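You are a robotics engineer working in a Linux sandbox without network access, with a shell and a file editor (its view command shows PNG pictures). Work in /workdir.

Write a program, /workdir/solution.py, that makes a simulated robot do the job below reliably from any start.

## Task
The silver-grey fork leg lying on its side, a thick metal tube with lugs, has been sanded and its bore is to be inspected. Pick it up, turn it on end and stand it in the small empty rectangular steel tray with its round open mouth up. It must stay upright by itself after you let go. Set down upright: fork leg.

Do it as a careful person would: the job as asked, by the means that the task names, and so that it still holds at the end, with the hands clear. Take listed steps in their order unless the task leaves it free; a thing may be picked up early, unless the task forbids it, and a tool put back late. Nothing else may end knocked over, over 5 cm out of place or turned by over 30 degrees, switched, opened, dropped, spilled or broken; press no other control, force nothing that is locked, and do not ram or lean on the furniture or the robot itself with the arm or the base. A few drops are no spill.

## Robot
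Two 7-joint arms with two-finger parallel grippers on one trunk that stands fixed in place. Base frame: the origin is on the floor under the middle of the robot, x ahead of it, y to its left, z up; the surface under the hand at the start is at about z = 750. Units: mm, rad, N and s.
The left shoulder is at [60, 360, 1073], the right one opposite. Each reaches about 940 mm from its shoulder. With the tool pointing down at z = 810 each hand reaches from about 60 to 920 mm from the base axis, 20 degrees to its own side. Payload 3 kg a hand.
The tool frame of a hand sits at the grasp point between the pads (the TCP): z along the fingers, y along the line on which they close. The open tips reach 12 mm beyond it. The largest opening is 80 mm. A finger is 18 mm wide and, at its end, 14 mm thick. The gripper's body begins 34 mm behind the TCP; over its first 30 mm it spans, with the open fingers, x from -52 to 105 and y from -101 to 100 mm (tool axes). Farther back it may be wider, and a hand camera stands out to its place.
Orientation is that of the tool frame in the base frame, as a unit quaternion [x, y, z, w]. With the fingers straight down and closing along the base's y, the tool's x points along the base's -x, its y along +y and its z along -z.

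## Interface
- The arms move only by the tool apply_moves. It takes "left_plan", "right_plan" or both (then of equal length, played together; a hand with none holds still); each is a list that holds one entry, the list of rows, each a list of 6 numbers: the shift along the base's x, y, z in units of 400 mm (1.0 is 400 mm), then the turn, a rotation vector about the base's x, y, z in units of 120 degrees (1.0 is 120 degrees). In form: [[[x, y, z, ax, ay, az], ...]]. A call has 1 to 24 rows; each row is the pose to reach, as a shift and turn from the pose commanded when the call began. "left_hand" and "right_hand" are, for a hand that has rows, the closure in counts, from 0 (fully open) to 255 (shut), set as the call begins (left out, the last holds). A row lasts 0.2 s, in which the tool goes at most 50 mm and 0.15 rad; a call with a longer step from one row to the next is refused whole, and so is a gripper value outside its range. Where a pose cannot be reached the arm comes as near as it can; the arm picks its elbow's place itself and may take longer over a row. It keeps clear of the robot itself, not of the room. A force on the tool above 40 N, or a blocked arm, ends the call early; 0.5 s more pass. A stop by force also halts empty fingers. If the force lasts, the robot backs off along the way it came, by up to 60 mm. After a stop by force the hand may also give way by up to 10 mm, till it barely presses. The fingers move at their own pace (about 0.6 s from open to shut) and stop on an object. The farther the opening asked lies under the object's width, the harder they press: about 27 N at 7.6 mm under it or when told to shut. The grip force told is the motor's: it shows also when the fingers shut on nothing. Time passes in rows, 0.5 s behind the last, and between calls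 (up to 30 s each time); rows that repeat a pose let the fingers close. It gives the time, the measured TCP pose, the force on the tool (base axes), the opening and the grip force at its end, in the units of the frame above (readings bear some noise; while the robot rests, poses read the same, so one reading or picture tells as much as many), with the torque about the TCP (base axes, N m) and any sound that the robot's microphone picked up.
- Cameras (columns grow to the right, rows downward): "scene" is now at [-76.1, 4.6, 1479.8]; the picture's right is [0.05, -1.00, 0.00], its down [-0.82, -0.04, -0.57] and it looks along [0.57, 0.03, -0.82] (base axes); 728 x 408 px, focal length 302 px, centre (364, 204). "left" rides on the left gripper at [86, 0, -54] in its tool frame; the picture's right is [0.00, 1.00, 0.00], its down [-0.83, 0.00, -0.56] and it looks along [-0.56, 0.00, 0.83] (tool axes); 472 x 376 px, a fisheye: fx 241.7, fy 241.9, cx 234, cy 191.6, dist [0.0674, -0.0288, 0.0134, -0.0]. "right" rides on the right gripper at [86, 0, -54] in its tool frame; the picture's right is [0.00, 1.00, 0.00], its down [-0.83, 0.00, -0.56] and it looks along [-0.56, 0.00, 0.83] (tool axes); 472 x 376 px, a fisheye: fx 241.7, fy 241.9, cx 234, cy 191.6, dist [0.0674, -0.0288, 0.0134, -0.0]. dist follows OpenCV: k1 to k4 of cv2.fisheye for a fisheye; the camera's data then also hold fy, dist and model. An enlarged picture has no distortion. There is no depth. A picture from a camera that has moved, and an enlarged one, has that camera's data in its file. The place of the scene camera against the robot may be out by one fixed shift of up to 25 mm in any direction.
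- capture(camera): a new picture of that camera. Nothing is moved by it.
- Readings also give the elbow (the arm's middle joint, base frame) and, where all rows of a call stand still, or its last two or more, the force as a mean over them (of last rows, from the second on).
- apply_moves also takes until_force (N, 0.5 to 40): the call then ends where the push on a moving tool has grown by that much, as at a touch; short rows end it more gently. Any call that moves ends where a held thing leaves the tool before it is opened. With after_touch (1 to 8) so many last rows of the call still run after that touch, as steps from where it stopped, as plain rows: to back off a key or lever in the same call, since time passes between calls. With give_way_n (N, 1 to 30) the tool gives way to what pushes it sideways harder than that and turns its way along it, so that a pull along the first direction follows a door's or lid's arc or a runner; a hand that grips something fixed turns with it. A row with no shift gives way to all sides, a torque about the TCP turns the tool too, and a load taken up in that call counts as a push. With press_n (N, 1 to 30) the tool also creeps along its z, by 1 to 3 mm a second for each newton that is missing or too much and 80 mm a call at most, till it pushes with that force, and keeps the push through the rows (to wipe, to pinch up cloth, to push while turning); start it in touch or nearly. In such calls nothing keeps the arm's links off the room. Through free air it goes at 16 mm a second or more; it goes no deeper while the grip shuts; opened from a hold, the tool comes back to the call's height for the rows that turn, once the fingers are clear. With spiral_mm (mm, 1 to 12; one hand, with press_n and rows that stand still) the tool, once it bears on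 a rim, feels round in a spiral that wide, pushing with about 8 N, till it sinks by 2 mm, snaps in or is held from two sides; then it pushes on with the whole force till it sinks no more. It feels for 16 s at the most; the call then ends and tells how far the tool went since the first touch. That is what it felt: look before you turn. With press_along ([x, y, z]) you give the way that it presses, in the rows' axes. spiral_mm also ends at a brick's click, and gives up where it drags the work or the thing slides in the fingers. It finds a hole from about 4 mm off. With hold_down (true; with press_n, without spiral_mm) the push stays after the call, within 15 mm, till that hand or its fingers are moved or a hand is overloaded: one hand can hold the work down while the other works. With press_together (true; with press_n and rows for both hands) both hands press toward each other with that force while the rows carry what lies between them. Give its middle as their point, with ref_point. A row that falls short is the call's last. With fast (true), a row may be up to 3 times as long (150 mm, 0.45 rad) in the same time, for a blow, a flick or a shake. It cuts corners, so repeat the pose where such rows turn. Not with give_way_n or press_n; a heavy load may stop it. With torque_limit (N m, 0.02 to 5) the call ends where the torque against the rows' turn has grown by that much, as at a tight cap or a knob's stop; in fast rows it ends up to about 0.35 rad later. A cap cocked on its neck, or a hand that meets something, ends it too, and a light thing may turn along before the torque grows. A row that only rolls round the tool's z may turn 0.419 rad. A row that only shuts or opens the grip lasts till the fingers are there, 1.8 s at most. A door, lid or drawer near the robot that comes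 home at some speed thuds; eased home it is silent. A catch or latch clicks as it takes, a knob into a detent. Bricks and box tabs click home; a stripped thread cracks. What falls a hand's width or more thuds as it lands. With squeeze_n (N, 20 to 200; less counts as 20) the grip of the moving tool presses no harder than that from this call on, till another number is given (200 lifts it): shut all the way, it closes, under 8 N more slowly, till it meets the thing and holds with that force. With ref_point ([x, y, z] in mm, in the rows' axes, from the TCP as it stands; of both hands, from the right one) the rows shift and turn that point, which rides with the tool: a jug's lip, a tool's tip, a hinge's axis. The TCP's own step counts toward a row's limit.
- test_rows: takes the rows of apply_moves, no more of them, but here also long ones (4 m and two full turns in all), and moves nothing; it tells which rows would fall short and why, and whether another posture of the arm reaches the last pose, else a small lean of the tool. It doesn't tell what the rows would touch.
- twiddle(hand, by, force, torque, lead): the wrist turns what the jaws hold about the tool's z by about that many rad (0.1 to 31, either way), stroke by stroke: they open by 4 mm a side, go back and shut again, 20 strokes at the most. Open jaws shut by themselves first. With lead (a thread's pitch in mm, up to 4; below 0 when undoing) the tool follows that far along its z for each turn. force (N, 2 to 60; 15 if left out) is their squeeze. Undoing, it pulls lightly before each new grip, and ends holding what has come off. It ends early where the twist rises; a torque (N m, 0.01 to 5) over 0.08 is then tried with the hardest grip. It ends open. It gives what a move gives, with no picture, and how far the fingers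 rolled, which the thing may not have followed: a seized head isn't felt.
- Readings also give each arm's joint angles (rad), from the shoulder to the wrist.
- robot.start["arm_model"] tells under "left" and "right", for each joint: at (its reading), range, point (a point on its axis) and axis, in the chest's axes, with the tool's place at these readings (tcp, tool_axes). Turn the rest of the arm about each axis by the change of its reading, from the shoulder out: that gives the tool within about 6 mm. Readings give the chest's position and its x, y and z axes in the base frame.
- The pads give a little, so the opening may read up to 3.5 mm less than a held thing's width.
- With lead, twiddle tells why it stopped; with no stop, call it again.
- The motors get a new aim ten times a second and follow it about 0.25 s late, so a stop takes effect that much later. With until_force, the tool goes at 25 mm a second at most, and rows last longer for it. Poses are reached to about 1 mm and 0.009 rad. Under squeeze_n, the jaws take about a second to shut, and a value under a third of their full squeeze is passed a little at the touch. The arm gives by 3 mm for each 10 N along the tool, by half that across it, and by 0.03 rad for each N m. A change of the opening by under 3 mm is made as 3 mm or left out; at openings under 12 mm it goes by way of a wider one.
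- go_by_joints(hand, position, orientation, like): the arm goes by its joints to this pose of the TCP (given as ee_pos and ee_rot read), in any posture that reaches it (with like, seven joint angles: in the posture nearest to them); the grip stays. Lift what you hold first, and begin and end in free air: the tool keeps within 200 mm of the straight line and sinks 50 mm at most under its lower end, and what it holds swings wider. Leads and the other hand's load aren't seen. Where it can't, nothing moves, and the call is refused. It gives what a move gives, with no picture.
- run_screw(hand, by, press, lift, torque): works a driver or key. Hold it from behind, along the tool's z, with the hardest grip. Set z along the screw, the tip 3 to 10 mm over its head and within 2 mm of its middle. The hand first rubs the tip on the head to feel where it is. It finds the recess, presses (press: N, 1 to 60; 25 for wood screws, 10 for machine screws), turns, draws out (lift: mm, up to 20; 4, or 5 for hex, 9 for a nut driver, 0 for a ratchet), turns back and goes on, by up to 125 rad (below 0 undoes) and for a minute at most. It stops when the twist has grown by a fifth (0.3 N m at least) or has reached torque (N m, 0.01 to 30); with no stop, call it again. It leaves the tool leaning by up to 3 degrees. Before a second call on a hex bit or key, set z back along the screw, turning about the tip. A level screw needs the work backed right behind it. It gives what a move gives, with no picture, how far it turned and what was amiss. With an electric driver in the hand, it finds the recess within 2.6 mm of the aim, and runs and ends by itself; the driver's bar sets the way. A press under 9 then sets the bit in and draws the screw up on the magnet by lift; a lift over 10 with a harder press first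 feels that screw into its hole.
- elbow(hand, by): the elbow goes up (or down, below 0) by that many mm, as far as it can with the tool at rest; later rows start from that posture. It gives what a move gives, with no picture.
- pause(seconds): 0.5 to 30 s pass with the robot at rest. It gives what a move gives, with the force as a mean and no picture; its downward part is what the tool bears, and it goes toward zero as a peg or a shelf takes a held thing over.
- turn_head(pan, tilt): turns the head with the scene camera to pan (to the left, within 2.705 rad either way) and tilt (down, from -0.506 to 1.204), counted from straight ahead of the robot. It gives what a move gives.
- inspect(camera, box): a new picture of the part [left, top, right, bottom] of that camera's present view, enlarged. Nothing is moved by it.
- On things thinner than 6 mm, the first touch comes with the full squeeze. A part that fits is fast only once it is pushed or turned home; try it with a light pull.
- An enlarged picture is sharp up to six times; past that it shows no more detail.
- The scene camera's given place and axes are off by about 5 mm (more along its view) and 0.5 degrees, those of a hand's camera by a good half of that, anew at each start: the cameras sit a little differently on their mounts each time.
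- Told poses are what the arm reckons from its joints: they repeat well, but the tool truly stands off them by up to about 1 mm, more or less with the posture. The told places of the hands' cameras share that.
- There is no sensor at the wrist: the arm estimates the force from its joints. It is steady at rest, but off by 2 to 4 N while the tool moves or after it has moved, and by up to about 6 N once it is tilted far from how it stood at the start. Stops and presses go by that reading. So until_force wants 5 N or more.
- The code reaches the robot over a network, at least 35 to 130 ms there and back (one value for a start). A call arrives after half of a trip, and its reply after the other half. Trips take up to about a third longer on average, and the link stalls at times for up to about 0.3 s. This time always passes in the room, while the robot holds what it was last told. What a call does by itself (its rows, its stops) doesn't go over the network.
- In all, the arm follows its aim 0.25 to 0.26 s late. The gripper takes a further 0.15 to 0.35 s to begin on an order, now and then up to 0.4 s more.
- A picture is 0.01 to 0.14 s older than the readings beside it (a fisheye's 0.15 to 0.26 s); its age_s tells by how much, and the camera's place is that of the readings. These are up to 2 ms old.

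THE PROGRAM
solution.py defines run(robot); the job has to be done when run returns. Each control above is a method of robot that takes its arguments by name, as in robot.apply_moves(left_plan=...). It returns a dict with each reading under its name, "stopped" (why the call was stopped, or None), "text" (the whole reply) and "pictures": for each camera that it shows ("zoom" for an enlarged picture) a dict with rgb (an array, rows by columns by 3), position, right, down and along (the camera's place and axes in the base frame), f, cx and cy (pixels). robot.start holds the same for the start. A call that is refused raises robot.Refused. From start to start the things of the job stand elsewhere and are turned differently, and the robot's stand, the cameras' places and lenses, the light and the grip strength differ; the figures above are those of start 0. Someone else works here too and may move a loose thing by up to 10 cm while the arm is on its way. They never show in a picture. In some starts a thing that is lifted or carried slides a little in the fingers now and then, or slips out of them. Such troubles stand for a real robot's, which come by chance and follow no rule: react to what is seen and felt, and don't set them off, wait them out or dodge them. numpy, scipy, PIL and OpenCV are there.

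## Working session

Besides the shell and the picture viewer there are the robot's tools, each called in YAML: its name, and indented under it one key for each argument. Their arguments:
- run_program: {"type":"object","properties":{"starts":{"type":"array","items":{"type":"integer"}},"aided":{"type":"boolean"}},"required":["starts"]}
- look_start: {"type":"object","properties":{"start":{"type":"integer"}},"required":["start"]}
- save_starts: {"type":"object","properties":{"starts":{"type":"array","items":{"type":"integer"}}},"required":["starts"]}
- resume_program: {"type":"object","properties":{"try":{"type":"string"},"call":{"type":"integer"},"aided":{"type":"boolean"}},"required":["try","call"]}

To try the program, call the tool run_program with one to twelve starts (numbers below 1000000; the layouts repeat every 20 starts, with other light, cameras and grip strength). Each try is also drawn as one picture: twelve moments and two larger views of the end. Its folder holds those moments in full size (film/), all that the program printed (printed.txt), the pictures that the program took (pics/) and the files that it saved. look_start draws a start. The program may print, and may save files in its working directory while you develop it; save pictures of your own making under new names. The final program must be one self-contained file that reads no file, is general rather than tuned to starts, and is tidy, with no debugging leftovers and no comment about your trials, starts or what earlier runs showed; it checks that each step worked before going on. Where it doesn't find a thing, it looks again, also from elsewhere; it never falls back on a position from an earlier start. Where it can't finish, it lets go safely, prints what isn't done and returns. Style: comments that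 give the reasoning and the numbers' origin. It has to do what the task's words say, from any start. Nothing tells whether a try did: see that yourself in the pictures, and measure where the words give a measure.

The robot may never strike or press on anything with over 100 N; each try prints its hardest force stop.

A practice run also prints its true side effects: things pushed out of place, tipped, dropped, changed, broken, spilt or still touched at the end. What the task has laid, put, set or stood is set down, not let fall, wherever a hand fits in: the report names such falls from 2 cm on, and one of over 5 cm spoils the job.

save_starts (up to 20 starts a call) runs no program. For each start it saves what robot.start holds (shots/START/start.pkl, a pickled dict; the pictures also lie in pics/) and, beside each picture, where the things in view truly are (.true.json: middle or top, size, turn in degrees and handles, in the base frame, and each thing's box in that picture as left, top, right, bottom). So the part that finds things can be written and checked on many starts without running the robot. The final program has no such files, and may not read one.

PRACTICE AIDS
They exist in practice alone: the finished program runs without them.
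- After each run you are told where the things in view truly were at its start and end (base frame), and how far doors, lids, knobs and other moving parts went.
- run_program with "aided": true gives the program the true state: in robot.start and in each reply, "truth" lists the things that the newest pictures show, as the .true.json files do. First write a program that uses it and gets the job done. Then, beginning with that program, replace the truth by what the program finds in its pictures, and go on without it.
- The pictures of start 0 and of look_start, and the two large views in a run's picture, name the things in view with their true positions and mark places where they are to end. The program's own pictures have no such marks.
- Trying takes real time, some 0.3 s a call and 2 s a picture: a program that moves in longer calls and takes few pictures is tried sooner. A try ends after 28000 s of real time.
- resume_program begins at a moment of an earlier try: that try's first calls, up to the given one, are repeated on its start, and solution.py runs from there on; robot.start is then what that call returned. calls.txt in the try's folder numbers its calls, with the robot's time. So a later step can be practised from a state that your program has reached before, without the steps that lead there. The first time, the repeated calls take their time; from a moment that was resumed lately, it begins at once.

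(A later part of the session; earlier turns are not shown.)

```bash
cd /workdir; wc -l solution.py; ls runs | tail -15; grep -n -i -E "truth|pickle|debug|open\(" solution.py
```

```text
1032 solution.py
014_start1011
015_start1002
015_start1010
015_start1015
015_start1020
016_start2040
016_start2041
016_start2042
016_start2043
016_start2044
016_start2045
016_start2046
016_start2047
016_start2048
016_start2049
```

View /workdir/runs/016_start2042/film.png

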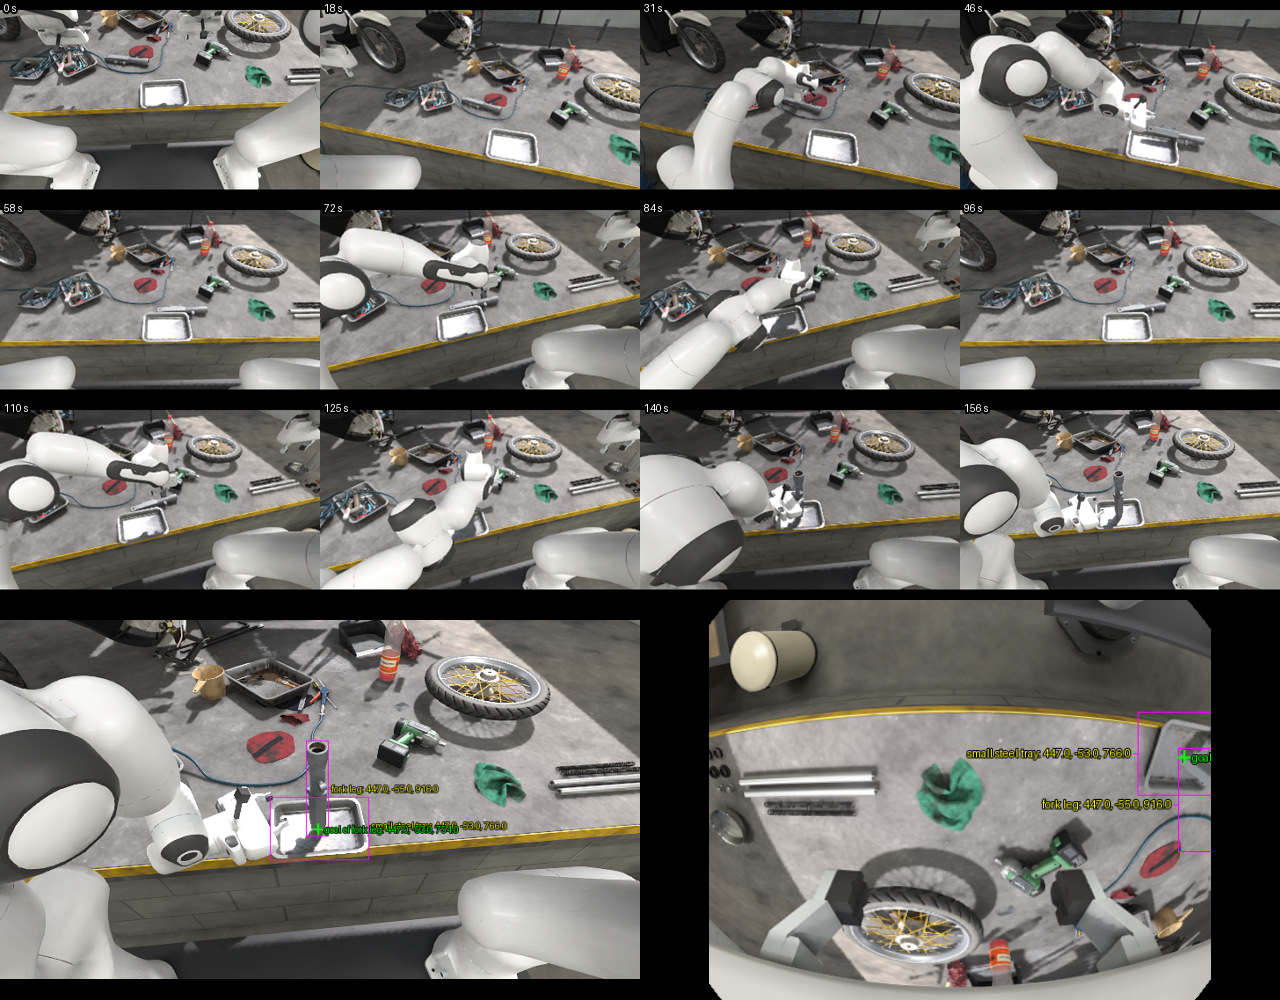

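View /workdir/runs/016_start2045/film.png

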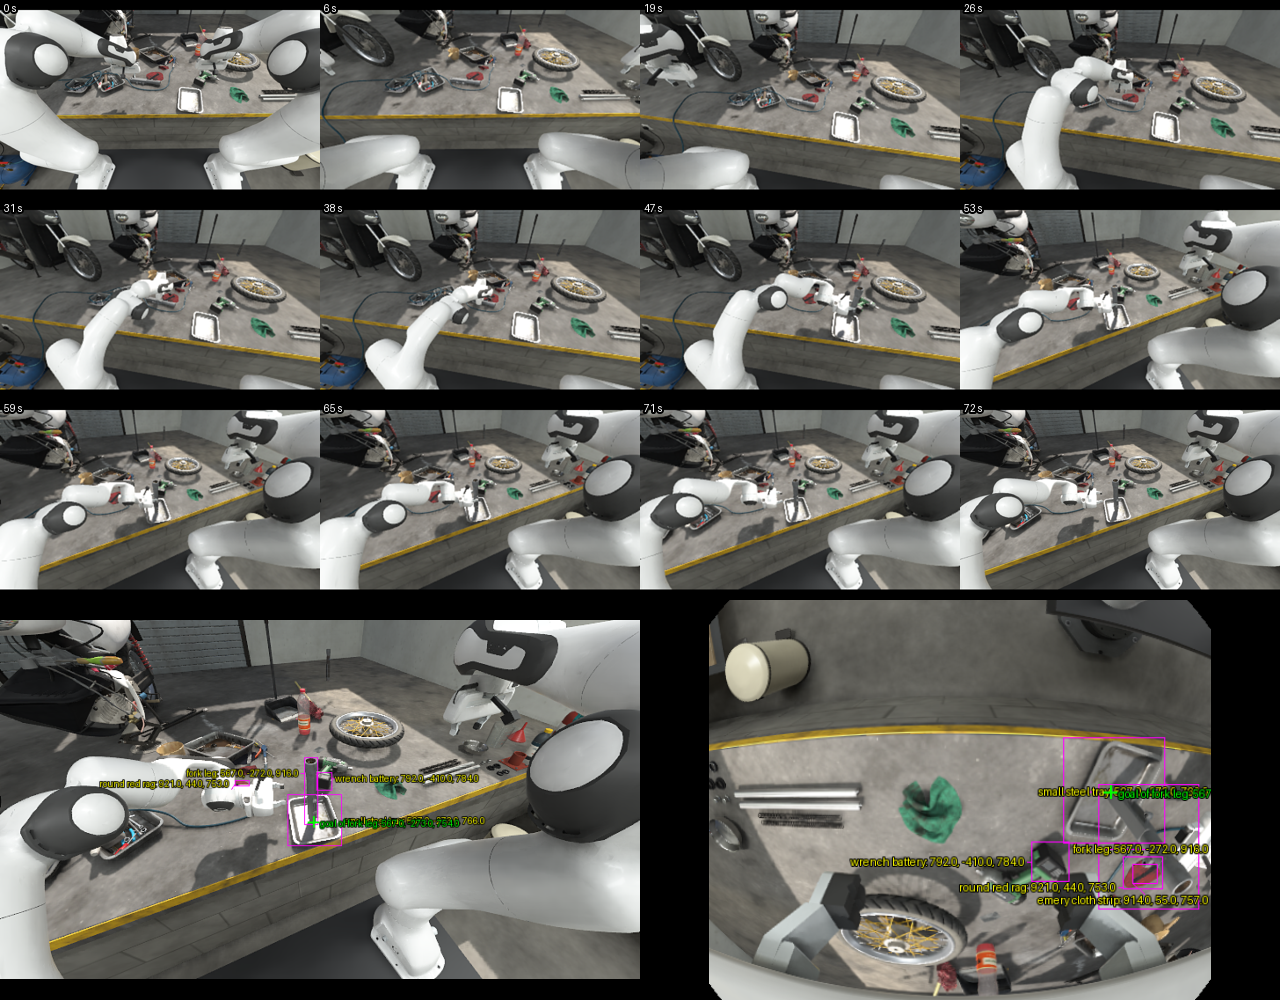

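run_program:
  starts: [2050,2051,2052,2053,2054,2055,2056,2057,2058,2059]

```text
start 2050: the program ran to its end; ended at 143 s after 85 calls; force stops 0; side effects: none; picture: runs/017_start2050/film.png
truly, at the start (base frame, mm): fork leg middle [775.0, 146.0, 772.0], turned -103.0 degrees; small steel tray top [525.0, -104.0, 754.0], turned -28.0 degrees; 14 mm socket middle [722.0, 419.0, 769.0], turned -90.0 degrees; red screwdriver middle [677.0, 480.0, 770.0], turned -32.0 degrees; small steel tray middle [525.0, -104.0, 766.0], turned -28.0 degrees; club hammer middle [812.0, 557.0, 789.0], turned -163.0 degrees; blue pliers middle [773.0, 492.0, 764.0], turned 16.0 degrees; blue pliers handle middle [750.0, 507.0, 763.0], turned to 0.0 degrees (shut 0.0, open 30.0); ratchet handle middle [729.0, 572.0, 804.0], turned -165.0 degrees; wrench battery middle [742.0, -409.0, 784.0], turned -133.0 degrees; T-handle socket wrench middle [788.0, 477.0, 765.0], turned -149.0 degrees; tool tray middle [794.0, 523.0, 775.0], turned -143.0 degrees; 17 mm spanner middle [753.0, 578.0, 756.0], turned -145.0 degrees; yellow pliers middle [804.0, 572.0, 762.0], turned 20.0 degrees; 14 mm spanner middle [797.0, 547.0, 756.0], turned -144.0 degrees; 12 mm spanner middle [819.0, 520.0, 756.0], turned -142.0 degrees
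truly, at the end (base frame, mm): fork leg middle [526.0, -104.0, 916.0], turned -90.0 degrees; small steel tray top [525.0, -104.0, 754.0], turned -28.0 degrees; small steel tray middle [525.0, -104.0, 766.0], turned -28.0 degrees; emery cloth strip middle [864.0, 55.0, 757.0], its own corners [[798.0, 98.0, 757.0], [906.0, -8.0, 756.0], [927.0, 9.0, 757.0], [819.0, 116.0, 757.0]], 100% lying open; round red rag middle [871.0, 44.0, 753.0], its own corners [[777.0, 88.0, 753.0], [829.0, -47.0, 753.0], [961.0, 2.0, 753.0], [915.0, 137.0, 753.0]], 100% lying open
truly, parts that move: blue pliers handle turns from 0 (shut) to 30 (open) degrees: 0 at the start, 0 to 0 on the way, 0 at the end; yellow pliers handle turns from 0 (shut) to 30 (open) degrees: 2 at the start, 2 to 2 on the way, 2 at the end; wrench trigger slides from 0 (shut) to 7 (open) mm: -0 at the start, -0 to -0 on the way, -0 at the end; wrench battery release key turns from 0 (shut) to 12 (open) degrees: -0 at the start, -0 to -0 on the way, -0 at the end
Setback: the left hand did not get there: stopped in row 9 (left hand): the held thing left the tool; the commanded pose is now the measured one
Setback: the left hand did not get there: stopped in row 5 (left hand): the held thing left the tool; the commanded pose is now the measured one
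The fork leg stands upright in the tray, mouth up.

start 2051: the program ran to its end; ended at 70 s after 41 calls; force stops 0; side effects: none; picture: runs/017_start2051/film.png
truly, at the start (base frame, mm): fork leg middle [825.0, 146.0, 772.0], turned -103.0 degrees; small steel tray top [595.0, 19.0, 754.0], turned -9.0 degrees; red screwdriver middle [727.0, 480.0, 770.0], turned -32.0 degrees; 14 mm socket middle [772.0, 419.0, 769.0], turned -90.0 degrees; club hammer middle [862.0, 557.0, 789.0], turned -163.0 degrees; ratchet handle middle [779.0, 572.0, 804.0], turned -165.0 degrees; blue pliers middle [823.0, 492.0, 764.0], turned 16.0 degrees; blue pliers handle middle [800.0, 507.0, 763.0], turned to 0.0 degrees (shut 0.0, open 30.0); small steel tray middle [595.0, 19.0, 766.0], turned -9.0 degrees; T-handle socket wrench middle [838.0, 477.0, 765.0], turned -149.0 degrees; wrench battery middle [792.0, -409.0, 784.0], turned -133.0 degrees; tool tray middle [844.0, 523.0, 775.0], turned -143.0 degrees; 17 mm spanner middle [803.0, 578.0, 756.0], turned -145.0 degrees; yellow pliers middle [854.0, 572.0, 762.0], turned 20.0 degrees; 14 mm spanner middle [847.0, 547.0, 756.0], turned -144.0 degrees; yellow pliers handle middle [829.0, 587.0, 763.0], turned to 2.0 degrees (shut 0.0, open 30.0)
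truly, at the end (base frame, mm): fork leg middle [595.0, 19.0, 916.0], turned -76.0 degrees; small steel tray top [595.0, 19.0, 754.0], turned -9.0 degrees; small steel tray middle [595.0, 19.0, 766.0], turned -9.0 degrees; 14 mm socket middle [772.0, 419.0, 769.0], turned -90.0 degrees; emery cloth strip middle [914.0, 55.0, 757.0], its own corners [[848.0, 98.0, 757.0], [956.0, -8.0, 756.0], [977.0, 9.0, 757.0], [869.0, 116.0, 757.0]], 100% lying open; round red rag middle [921.0, 44.0, 753.0], its own corners [[827.0, 88.0, 753.0], [879.0, -47.0, 753.0], [1011.0, 2.0, 753.0], [965.0, 137.0, 753.0]], 100% lying open
truly, parts that move: blue pliers handle turns from 0 (shut) to 30 (open) degrees: 0 at the start, 0 to 0 on the way, 0 at the end; yellow pliers handle turns from 0 (shut) to 30 (open) degrees: 2 at the start, 2 to 2 on the way, 2 at the end
The fork leg stands upright in the tray, mouth up.

start 2052: the program ran to its end; ended at 70 s after 41 calls; force stops 0; side effects: none; picture: runs/017_start2052/film.png
truly, at the start (base frame, mm): fork leg middle [775.0, 96.0, 772.0], turned -103.0 degrees; small steel tray top [517.0, -190.0, 754.0], turned 83.0 degrees; small steel tray middle [517.0, -190.0, 766.0], turned 83.0 degrees; 14 mm socket middle [722.0, 368.0, 769.0], turned -90.0 degrees; red screwdriver middle [677.0, 430.0, 770.0], turned -32.0 degrees; wrench battery middle [742.0, -460.0, 784.0], turned -133.0 degrees; blue pliers middle [773.0, 442.0, 764.0], turned 16.0 degrees; club hammer middle [812.0, 507.0, 789.0], turned -163.0 degrees; blue pliers handle middle [750.0, 457.0, 763.0], turned to 0.0 degrees (shut 0.0, open 30.0); T-handle socket wrench middle [788.0, 427.0, 765.0], turned -149.0 degrees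; ratchet handle middle [729.0, 522.0, 804.0], turned -165.0 degrees; emery cloth strip middle [864.0, 5.0, 757.0], its own corners [[798.0, 48.0, 757.0], [906.0, -59.0, 756.0], [927.0, -41.0, 757.0], [819.0, 66.0, 757.0]], 100% lying open; tool tray middle [794.0, 473.0, 775.0], turned -143.0 degrees; round red rag middle [871.0, -6.0, 753.0], its own corners [[777.0, 38.0, 753.0], [829.0, -97.0, 753.0], [961.0, -48.0, 753.0], [915.0, 87.0, 753.0]], 100% lying open; 10 mm spanner middle [837.0, 443.0, 756.0], turned -143.0 degrees; 12 mm spanner middle [819.0, 469.0, 756.0], turned -142.0 degrees
truly, at the end (base frame, mm): fork leg middle [518.0, -188.0, 916.0], turned -100.0 degrees; small steel tray top [517.0, -190.0, 754.0], turned 83.0 degrees; small steel tray middle [517.0, -190.0, 766.0], turned 83.0 degrees; emery cloth strip middle [864.0, 5.0, 757.0], its own corners [[798.0, 48.0, 757.0], [906.0, -59.0, 756.0], [927.0, -41.0, 757.0], [819.0, 66.0, 757.0]], 100% lying open; round red rag middle [871.0, -6.0, 753.0], its own corners [[777.0, 38.0, 753.0], [829.0, -97.0, 753.0], [961.0, -48.0, 753.0], [915.0, 87.0, 753.0]], 100% lying open
truly, parts that move: blue pliers handle turns from 0 (shut) to 30 (open) degrees: 0 at the start, 0 to 0 on the way, 0 at the end; wrench trigger slides from 0 (shut) to 7 (open) mm: -0 at the start, -0 to -0 on the way, -0 at the end; wrench battery release key turns from 0 (shut) to 12 (open) degrees: -0 at the start, -0 to -0 on the way, -0 at the end
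The fork leg stands upright in the tray, mouth up.

start 2053: the program ran to its end; ended at 71 s after 41 calls; force stops 0; side effects: none; picture: runs/017_start2053/film.png
truly, at the start (base frame, mm): fork leg middle [775.0, 146.0, 772.0], turned -103.0 degrees; small steel tray top [458.0, -180.0, 754.0], turned 2.0 degrees; small steel tray middle [458.0, -180.0, 766.0], turned 2.0 degrees; 14 mm socket middle [722.0, 419.0, 769.0], turned -90.0 degrees; red screwdriver middle [677.0, 480.0, 770.0], turned -32.0 degrees; wrench battery middle [742.0, -409.0, 784.0], turned -133.0 degrees; club hammer middle [812.0, 557.0, 789.0], turned -163.0 degrees; blue pliers middle [773.0, 492.0, 764.0], turned 16.0 degrees; blue pliers handle middle [750.0, 507.0, 763.0], turned to 0.0 degrees (shut 0.0, open 30.0); T-handle socket wrench middle [788.0, 477.0, 765.0], turned -149.0 degrees; ratchet handle middle [729.0, 572.0, 804.0], turned -165.0 degrees; tool tray middle [794.0, 523.0, 775.0], turned -143.0 degrees; 10 mm spanner middle [837.0, 493.0, 756.0], turned -143.0 degrees; 12 mm spanner middle [819.0, 520.0, 756.0], turned -142.0 degrees; 17 mm spanner middle [753.0, 578.0, 756.0], turned -145.0 degrees; 14 mm spanner middle [797.0, 547.0, 756.0], turned -144.0 degrees
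truly, at the end (base frame, mm): fork leg middle [455.0, -179.0, 916.0], turned -98.0 degrees; small steel tray top [458.0, -180.0, 754.0], turned 2.0 degrees; small steel tray middle [458.0, -180.0, 766.0], turned 2.0 degrees; emery cloth strip middle [864.0, 55.0, 757.0], its own corners [[798.0, 98.0, 757.0], [906.0, -8.0, 756.0], [927.0, 9.0, 757.0], [819.0, 116.0, 757.0]], 100% lying open; round red rag middle [871.0, 44.0, 753.0], its own corners [[777.0, 88.0, 753.0], [829.0, -47.0, 753.0], [961.0, 2.0, 753.0], [915.0, 137.0, 753.0]], 100% lying open
truly, parts that move: blue pliers handle turns from 0 (shut) to 30 (open) degrees: 0 at the start, 0 to 0 on the way, 0 at the end; yellow pliers handle turns from 0 (shut) to 30 (open) degrees: 2 at the start, 2 to 2 on the way, 2 at the end; wrench trigger slides from 0 (shut) to 7 (open) mm: -0 at the start, -0 to -0 on the way, -0 at the end; wrench battery release key turns from 0 (shut) to 12 (open) degrees: -0 at the start, -0 to -0 on the way, -0 at the end
The fork leg stands upright in the tray, mouth up.

start 2054: the program ran to its end; ended at 70 s after 41 calls; force stops 0; side effects: none; picture: runs/017_start2054/film.png
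truly, at the start (base frame, mm): fork leg middle [775.0, 146.0, 772.0], turned -103.0 degrees; small steel tray top [505.0, -110.0, 754.0], turned -78.0 degrees; small steel tray middle [505.0, -110.0, 766.0], turned -78.0 degrees; 14 mm socket middle [723.0, 418.0, 769.0], turned -90.0 degrees; red screwdriver middle [677.0, 480.0, 770.0], turned -32.0 degrees; wrench battery middle [742.0, -410.0, 784.0], turned -133.0 degrees; wrench battery release key middle [713.0, -456.0, 783.0], turned to -0.0 degrees (shut 0.0, open 12.0); club hammer middle [812.0, 557.0, 789.0], turned -163.0 degrees; blue pliers middle [773.0, 492.0, 764.0], turned 16.0 degrees; blue pliers handle middle [750.0, 507.0, 763.0], turned to 0.0 degrees (shut 0.0, open 30.0); ratchet handle middle [729.0, 572.0, 804.0], turned -165.0 degrees; T-handle socket wrench middle [788.0, 477.0, 765.0], turned -149.0 degrees; tool tray middle [794.0, 523.0, 775.0], turned -143.0 degrees; wrench trigger middle [805.0, -502.0, 783.0], slid to -0.0 (shut 0.0, open 7.0)
truly, at the end (base frame, mm): fork leg middle [504.0, -111.0, 916.0], turned -90.0 degrees; small steel tray top [505.0, -110.0, 754.0], turned -78.0 degrees; small steel tray middle [505.0, -110.0, 766.0], turned -78.0 degrees; emery cloth strip middle [864.0, 55.0, 757.0], its own corners [[798.0, 98.0, 757.0], [906.0, -9.0, 756.0], [927.0, 9.0, 757.0], [819.0, 116.0, 757.0]], 100% lying open; round red rag middle [871.0, 44.0, 753.0], its own corners [[777.0, 88.0, 753.0], [829.0, -47.0, 753.0], [961.0, 2.0, 753.0], [915.0, 137.0, 753.0]], 100% lying open
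truly, parts that move: wrench battery release key turns from 0 (shut) to 12 (open) degrees: -0 at the start, -0 to -0 on the way, -0 at the end; blue pliers handle turns from 0 (shut) to 30 (open) degrees: 0 at the start, 0 to 0 on the way, 0 at the end; wrench trigger slides from 0 (shut) to 7 (open) mm: -0 at the start, -0 to -0 on the way, -0 at the end
The fork leg stands upright in the tray, mouth up.

start 2055: the program ran to its end; ended at 69 s after 41 calls; force stops 0; side effects: none; picture: runs/017_start2055/film.png
truly, at the start (base frame, mm): fork leg middle [825.0, 146.0, 772.0], turned -103.0 degrees; small steel tray top [556.0, -67.0, 754.0], turned 132.0 degrees; small steel tray middle [556.0, -67.0, 766.0], turned 132.0 degrees; 14 mm socket middle [773.0, 418.0, 769.0], turned -90.0 degrees; red screwdriver middle [727.0, 480.0, 770.0], turned -32.0 degrees; blue pliers middle [823.0, 492.0, 764.0], turned 16.0 degrees; club hammer middle [862.0, 557.0, 789.0], turned -163.0 degrees; blue pliers handle middle [800.0, 507.0, 763.0], turned to 0.0 degrees (shut 0.0, open 30.0); wrench battery middle [792.0, -410.0, 784.0], turned -133.0 degrees; T-handle socket wrench middle [838.0, 477.0, 765.0], turned -149.0 degrees; wrench battery release key middle [763.0, -456.0, 783.0], turned to -0.0 degrees (shut 0.0, open 12.0); ratchet handle middle [779.0, 572.0, 804.0], turned -165.0 degrees; tool tray middle [844.0, 523.0, 775.0], turned -143.0 degrees; emery cloth strip middle [914.0, 55.0, 757.0], its own corners [[848.0, 98.0, 757.0], [956.0, -9.0, 756.0], [977.0, 9.0, 757.0], [869.0, 116.0, 757.0]], 100% lying open; 10 mm spanner middle [887.0, 493.0, 756.0], turned -143.0 degrees; 12 mm spanner middle [869.0, 519.0, 756.0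], turned -142.0 degrees
truly, at the end (base frame, mm): fork leg middle [555.0, -67.0, 916.0], turned -90.0 degrees; small steel tray top [556.0, -67.0, 754.0], turned 132.0 degrees; small steel tray middle [556.0, -67.0, 766.0], turned 132.0 degrees; emery cloth strip middle [914.0, 55.0, 757.0], its own corners [[848.0, 98.0, 757.0], [956.0, -9.0, 756.0], [977.0, 9.0, 757.0], [869.0, 116.0, 757.0]], 100% lying open; round red rag middle [921.0, 44.0, 753.0], its own corners [[827.0, 88.0, 753.0], [879.0, -47.0, 753.0], [1011.0, 2.0, 753.0], [965.0, 137.0, 753.0]], 100% lying open
truly, parts that move: blue pliers handle turns from 0 (shut) to 30 (open) degrees: 0 at the start, 0 to 0 on the way, 0 at the end; wrench battery release key turns from 0 (shut) to 12 (open) degrees: -0 at the start, -0 to -0 on the way, -0 at the end
The fork leg stands upright in the tray, mouth up.

start 2056: the program ran to its end; ended at 70 s after 41 calls; force stops 0; side effects: none; picture: runs/017_start2056/film.png
truly, at the start (base frame, mm): fork leg middle [775.0, 146.0, 772.0], turned -103.0 degrees; small steel tray top [474.0, -67.0, 754.0], turned 175.0 degrees; small steel tray middle [474.0, -67.0, 766.0], turned 175.0 degrees; wrench battery middle [742.0, -409.0, 784.0], turned -133.0 degrees; 14 mm socket middle [722.0, 419.0, 769.0], turned -90.0 degrees; red screwdriver middle [677.0, 480.0, 770.0], turned -32.0 degrees
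truly, at the end (base frame, mm): fork leg middle [472.0, -68.0, 916.0], turned -84.0 degrees; small steel tray top [474.0, -67.0, 754.0], turned 175.0 degrees; small steel tray middle [474.0, -67.0, 766.0], turned 175.0 degrees; emery cloth strip middle [864.0, 55.0, 757.0], its own corners [[798.0, 98.0, 757.0], [906.0, -8.0, 756.0], [927.0, 9.0, 757.0], [819.0, 116.0, 757.0]], 100% lying open; round red rag middle [871.0, 44.0, 753.0], its own corners [[777.0, 88.0, 753.0], [829.0, -47.0, 753.0], [961.0, 2.0, 753.0], [915.0, 137.0, 753.0]], 100% lying open
truly, parts that move: blue pliers handle turns from 0 (shut) to 30 (open) degrees: 0 at the start, 0 to 0 on the way, 0 at the end
The fork leg stands upright in the tray, mouth up.

start 2057: the program ran to its end; ended at 69 s after 41 calls; force stops 0; side effects: none; picture: runs/017_start2057/film.png
truly, at the start (base frame, mm): fork leg middle [775.0, 196.0, 772.0], turned -103.0 degrees; small steel tray top [510.0, -188.0, 754.0], turned 26.0 degrees; wrench battery middle [742.0, -360.0, 784.0], turned -133.0 degrees; small steel tray middle [510.0, -188.0, 766.0], turned 26.0 degrees; wrench trigger middle [805.0, -452.0, 783.0], slid to -0.0 (shut 0.0, open 7.0); impact wrench middle [813.0, -450.0, 783.0], turned -133.0 degrees; 14 mm socket middle [723.0, 468.0, 769.0], turned -90.0 degrees; red screwdriver middle [677.0, 530.0, 770.0], turned -32.0 degrees; wrench anvil middle [784.0, -564.0, 781.0], turned to 0.0 degrees (shut 0.0, open 360.0)
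truly, at the end (base frame, mm): fork leg middle [510.0, -187.0, 916.0], turned -98.0 degrees; small steel tray top [510.0, -188.0, 754.0], turned 26.0 degrees; small steel tray middle [510.0, -188.0, 766.0], turned 26.0 degrees; wrench battery middle [742.0, -360.0, 784.0], turned -133.0 degrees; wrench battery release key middle [713.0, -406.0, 783.0], turned to -0.0 degrees (shut 0.0, open 12.0); emery cloth strip middle [864.0, 105.0, 757.0], its own corners [[798.0, 148.0, 757.0], [906.0, 41.0, 756.0], [927.0, 59.0, 757.0], [819.0, 166.0, 757.0]], 100% lying open; round red rag middle [871.0, 94.0, 753.0], its own corners [[777.0, 138.0, 753.0], [829.0, 3.0, 753.0], [961.0, 52.0, 753.0], [915.0, 187.0, 753.0]], 100% lying open
truly, parts that move: wrench trigger slides from 0 (shut) to 7 (open) mm: -0 at the start, -0 to -0 on the way, -0 at the end; wrench anvil turns from 0 (shut) to 360 (open) degrees: 0 at the start, 0 to 0 on the way, 0 at the end; blue pliers handle turns from 0 (shut) to 30 (open) degrees: 0 at the start, 0 to 0 on the way, 0 at the end; wrench battery release key turns from 0 (shut) to 12 (open) degrees: -0 at the start, -0 to -0 on the way, -0 at the end
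The fork leg stands upright in the tray, mouth up.

start 2058: the program ran to its end; ended at 70 s after 41 calls; force stops 0; side effects: none; picture: runs/017_start2058/film.png
truly, at the start (base frame, mm): fork leg middle [775.0, 146.0, 772.0], turned -103.0 degrees; small steel tray top [533.0, -217.0, 754.0], turned -166.0 degrees; small steel tray middle [533.0, -217.0, 766.0], turned -166.0 degrees; wrench battery middle [742.0, -409.0, 784.0], turned -133.0 degrees; wrench battery release key middle [713.0, -456.0, 783.0], turned to -0.0 degrees (shut 0.0, open 12.0); 14 mm socket middle [722.0, 419.0, 769.0], turned -90.0 degrees; red screwdriver middle [677.0, 480.0, 770.0], turned -32.0 degrees; wrench trigger middle [805.0, -502.0, 783.0], slid to -0.0 (shut 0.0, open 7.0); emery cloth strip middle [864.0, 55.0, 757.0], its own corners [[798.0, 98.0, 757.0], [906.0, -8.0, 756.0], [927.0, 9.0, 757.0], [819.0, 116.0, 757.0]], 100% lying open; round red rag middle [871.0, 44.0, 753.0], its own corners [[777.0, 88.0, 753.0], [829.0, -47.0, 753.0], [961.0, 2.0, 753.0], [915.0, 137.0, 753.0]], 100% lying open; blue pliers middle [773.0, 492.0, 764.0], turned 16.0 degrees; impact wrench middle [813.0, -500.0, 783.0], turned -133.0 degrees; club hammer middle [812.0, 557.0, 789.0], turned -163.0 degrees; blue pliers handle middle [750.0, 507.0, 763.0], turned to 0.0 degrees (shut 0.0, open 30.0); T-handle socket wrench middle [788.0, 477.0, 765.0], turned -149.0 degrees
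truly, at the end (base frame, mm): fork leg middle [531.0, -217.0, 916.0], turned -98.0 degrees; small steel tray top [533.0, -217.0, 754.0], turned -166.0 degrees; small steel tray middle [533.0, -217.0, 766.0], turned -166.0 degrees; emery cloth strip middle [864.0, 55.0, 757.0], its own corners [[798.0, 98.0, 757.0], [906.0, -8.0, 756.0], [927.0, 9.0, 757.0], [819.0, 116.0, 757.0]], 100% lying open; round red rag middle [871.0, 44.0, 753.0], its own corners [[777.0, 88.0, 753.0], [829.0, -47.0, 753.0], [961.0, 2.0, 753.0], [915.0, 137.0, 753.0]], 100% lying open; wrench battery middle [742.0, -409.0, 784.0], turned -133.0 degrees; wrench battery release key middle [713.0, -456.0, 783.0], turned to -0.0 degrees (shut 0.0, open 12.0)
truly, parts that move: wrench battery release key turns from 0 (shut) to 12 (open) degrees: -0 at the start, -0 to -0 on the way, -0 at the end; wrench trigger slides from 0 (shut) to 7 (open) mm: -0 at the start, -0 to -0 on the way, -0 at the end; blue pliers handle turns from 0 (shut) to 30 (open) degrees: 0 at the start, 0 to 0 on the way, 0 at the end
The fork leg stands upright in the tray, mouth up.

start 2059: the program ran to its end; ended at 70 s after 41 calls; force stops 0; side effects: none; picture: runs/017_start2059/film.png
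truly, at the start (base frame, mm): fork leg middle [725.0, 146.0, 772.0], turned -103.0 degrees; small steel tray top [491.0, -216.0, 754.0], turned 83.0 degrees; small steel tray middle [491.0, -216.0, 766.0], turned 83.0 degrees; wrench battery middle [692.0, -410.0, 784.0], turned -133.0 degrees; wrench battery release key middle [663.0, -456.0, 783.0], turned to -0.0 degrees (shut 0.0, open 12.0); wrench trigger middle [755.0, -502.0, 783.0], slid to -0.0 (shut 0.0, open 7.0); 14 mm socket middle [673.0, 418.0, 769.0], turned -90.0 degrees; impact wrench middle [763.0, -500.0, 783.0], turned -133.0 degrees; emery cloth strip middle [814.0, 55.0, 757.0], its own corners [[748.0, 98.0, 757.0], [856.0, -9.0, 756.0], [877.0, 9.0, 757.0], [769.0, 116.0, 757.0]], 100% lying open; red screwdriver middle [627.0, 480.0, 770.0], turned -32.0 degrees; round red rag middle [821.0, 44.0, 753.0], its own corners [[727.0, 88.0, 753.0], [779.0, -47.0, 753.0], [911.0, 2.0, 753.0], [865.0, 137.0, 753.0]], 100% lying open
truly, at the end (base frame, mm): fork leg middle [492.0, -215.0, 916.0], turned -102.0 degrees; small steel tray top [491.0, -216.0, 754.0], turned 83.0 degrees; small steel tray middle [491.0, -216.0, 766.0], turned 83.0 degrees; emery cloth strip middle [814.0, 55.0, 757.0], its own corners [[748.0, 98.0, 757.0], [856.0, -9.0, 756.0], [877.0, 9.0, 757.0], [769.0, 116.0, 757.0]], 100% lying open; round red rag middle [821.0, 44.0, 753.0], its own corners [[727.0, 88.0, 753.0], [779.0, -47.0, 753.0], [911.0, 2.0, 753.0], [865.0, 137.0, 753.0]], 100% lying open; wrench battery middle [692.0, -410.0, 784.0], turned -133.0 degrees; wrench battery release key middle [663.0, -456.0, 783.0], turned to -0.0 degrees (shut 0.0, open 12.0)
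truly, parts that move: wrench battery release key turns from 0 (shut) to 12 (open) degrees: -0 at the start, -0 to -0 on the way, -0 at the end; wrench trigger slides from 0 (shut) to 7 (open) mm: -0 at the start, -0 to -0 on the way, -0 at the end; wrench anvil turns from 0 (shut) to 360 (open) degrees: 0 at the start, 0 to 0 on the way, 0 at the end; blue pliers handle turns from 0 (shut) to 30 (open) degrees: 0 at the start, 0 to 0 on the way, 0 at the end
The fork leg stands upright in the tray, mouth up.
```

```bash
cd /workdir; ls runs/017_start2050 runs/017_start2050/film | head -40; python3 - <<'E'
from PIL import Image, ImageDraw
import glob
for tag,run in (('a','016'),('b','017')):
    ds=sorted(glob.glob(f'runs/{run}_start*'))
    W,H=480,300
    sheet=Image.new('RGB',(W*4,H*3))
    for i,d in enumerate(ds):
        im=Image.open(d+'/film.png').convert('RGB').crop((160,660,480,860)).resize((W,H),Image.LANCZOS)
        ImageDraw.Draw(im).text((4,4),d[-4:],fill=(255,255,255))
        sheet.paste(im,((i%4)*W,(i//4)*H))
    sheet.save(f'work/ends_{tag}.png')
E
for d in runs/016_start* runs/017_start*; do echo "== $d"; cat $d/printed.txt | cut -c1-170; done
```

```text
runs/017_start2050:
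calls.txt
film
film.png
pics
printed.txt
solution.py

runs/017_start2050/film:
00_0s.png
01_17s.png
02_30s.png
03_42s.png
04_55s.png
05_67s.png
06_74s.png
07_87s.png
08_98s.png
09_110s.png
10_127s.png
11_143s.png
== runs/016_start2040
Setback: the left hand did not get there: stopped in row 6 (left hand): the held thing left the tool; the commanded pose is now the measured one
The fork leg stands upright in the tray, mouth up.
== runs/016_start2041
The fork leg stands upright in the tray, mouth up.
== runs/016_start2042
Setback: the left hand did not get there: stopped in row 23 (left hand): the held thing left the tool; the commanded pose is now the measured one
Setback: the fingers did not get round the leg: stopped in row 4 (left hand): the force on the tool changed by as much as was asked; the commanded pose now lies on the ro
The fork leg stands upright in the tray, mouth up.
== runs/016_start2043
Setback: the left hand did not get there: stopped in row 11 (left hand): the held thing left the tool; the commanded pose is now the measured one
The fork leg stands upright in the tray, mouth up.
== runs/016_start2044
The fork leg stands upright in the tray, mouth up.
== runs/016_start2045
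The fork leg stands upright in the tray, mouth up.
== runs/016_start2046
The fork leg stands upright in the tray, mouth up.
== runs/016_start2047
The fork leg stands upright in the tray, mouth up.
== runs/016_start2048
Setback: the left hand did not get there: stopped in row 7 (left hand): the held thing left the tool; the commanded pose is now the measured one
The fork leg stands upright in the tray, mouth up.
== runs/016_start2049
The fork leg stands upright in the tray, mouth up.
== runs/017_start2050
Setback: the left hand did not get there: stopped in row 9 (left hand): the held thing left the tool; the commanded pose is now the measured one
Setback: the left hand did not get there: stopped in row 5 (left hand): the held thing left the tool; the commanded pose is now the measured one
The fork leg stands upright in the tray, mouth up.
== runs/017_start2051
The fork leg stands upright in the tray, mouth up.
== runs/017_start2052
The fork leg stands upright in the tray, mouth up.
== runs/017_start2053
The fork leg stands upright in the tray, mouth up.
== runs/017_start2054
The fork leg stands upright in the tray, mouth up.
== runs/017_start2055
The fork leg stands upright in the tray, mouth up.
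== runs/017_start2056
The fork leg stands upright in the tray, mouth up.
== runs/017_start2057
The fork leg stands upright in the tray, mouth up.
== runs/017_start2058
The fork leg stands upright in the tray, mouth up.
== runs/017_start2059
The fork leg stands upright in the tray, mouth up.
```

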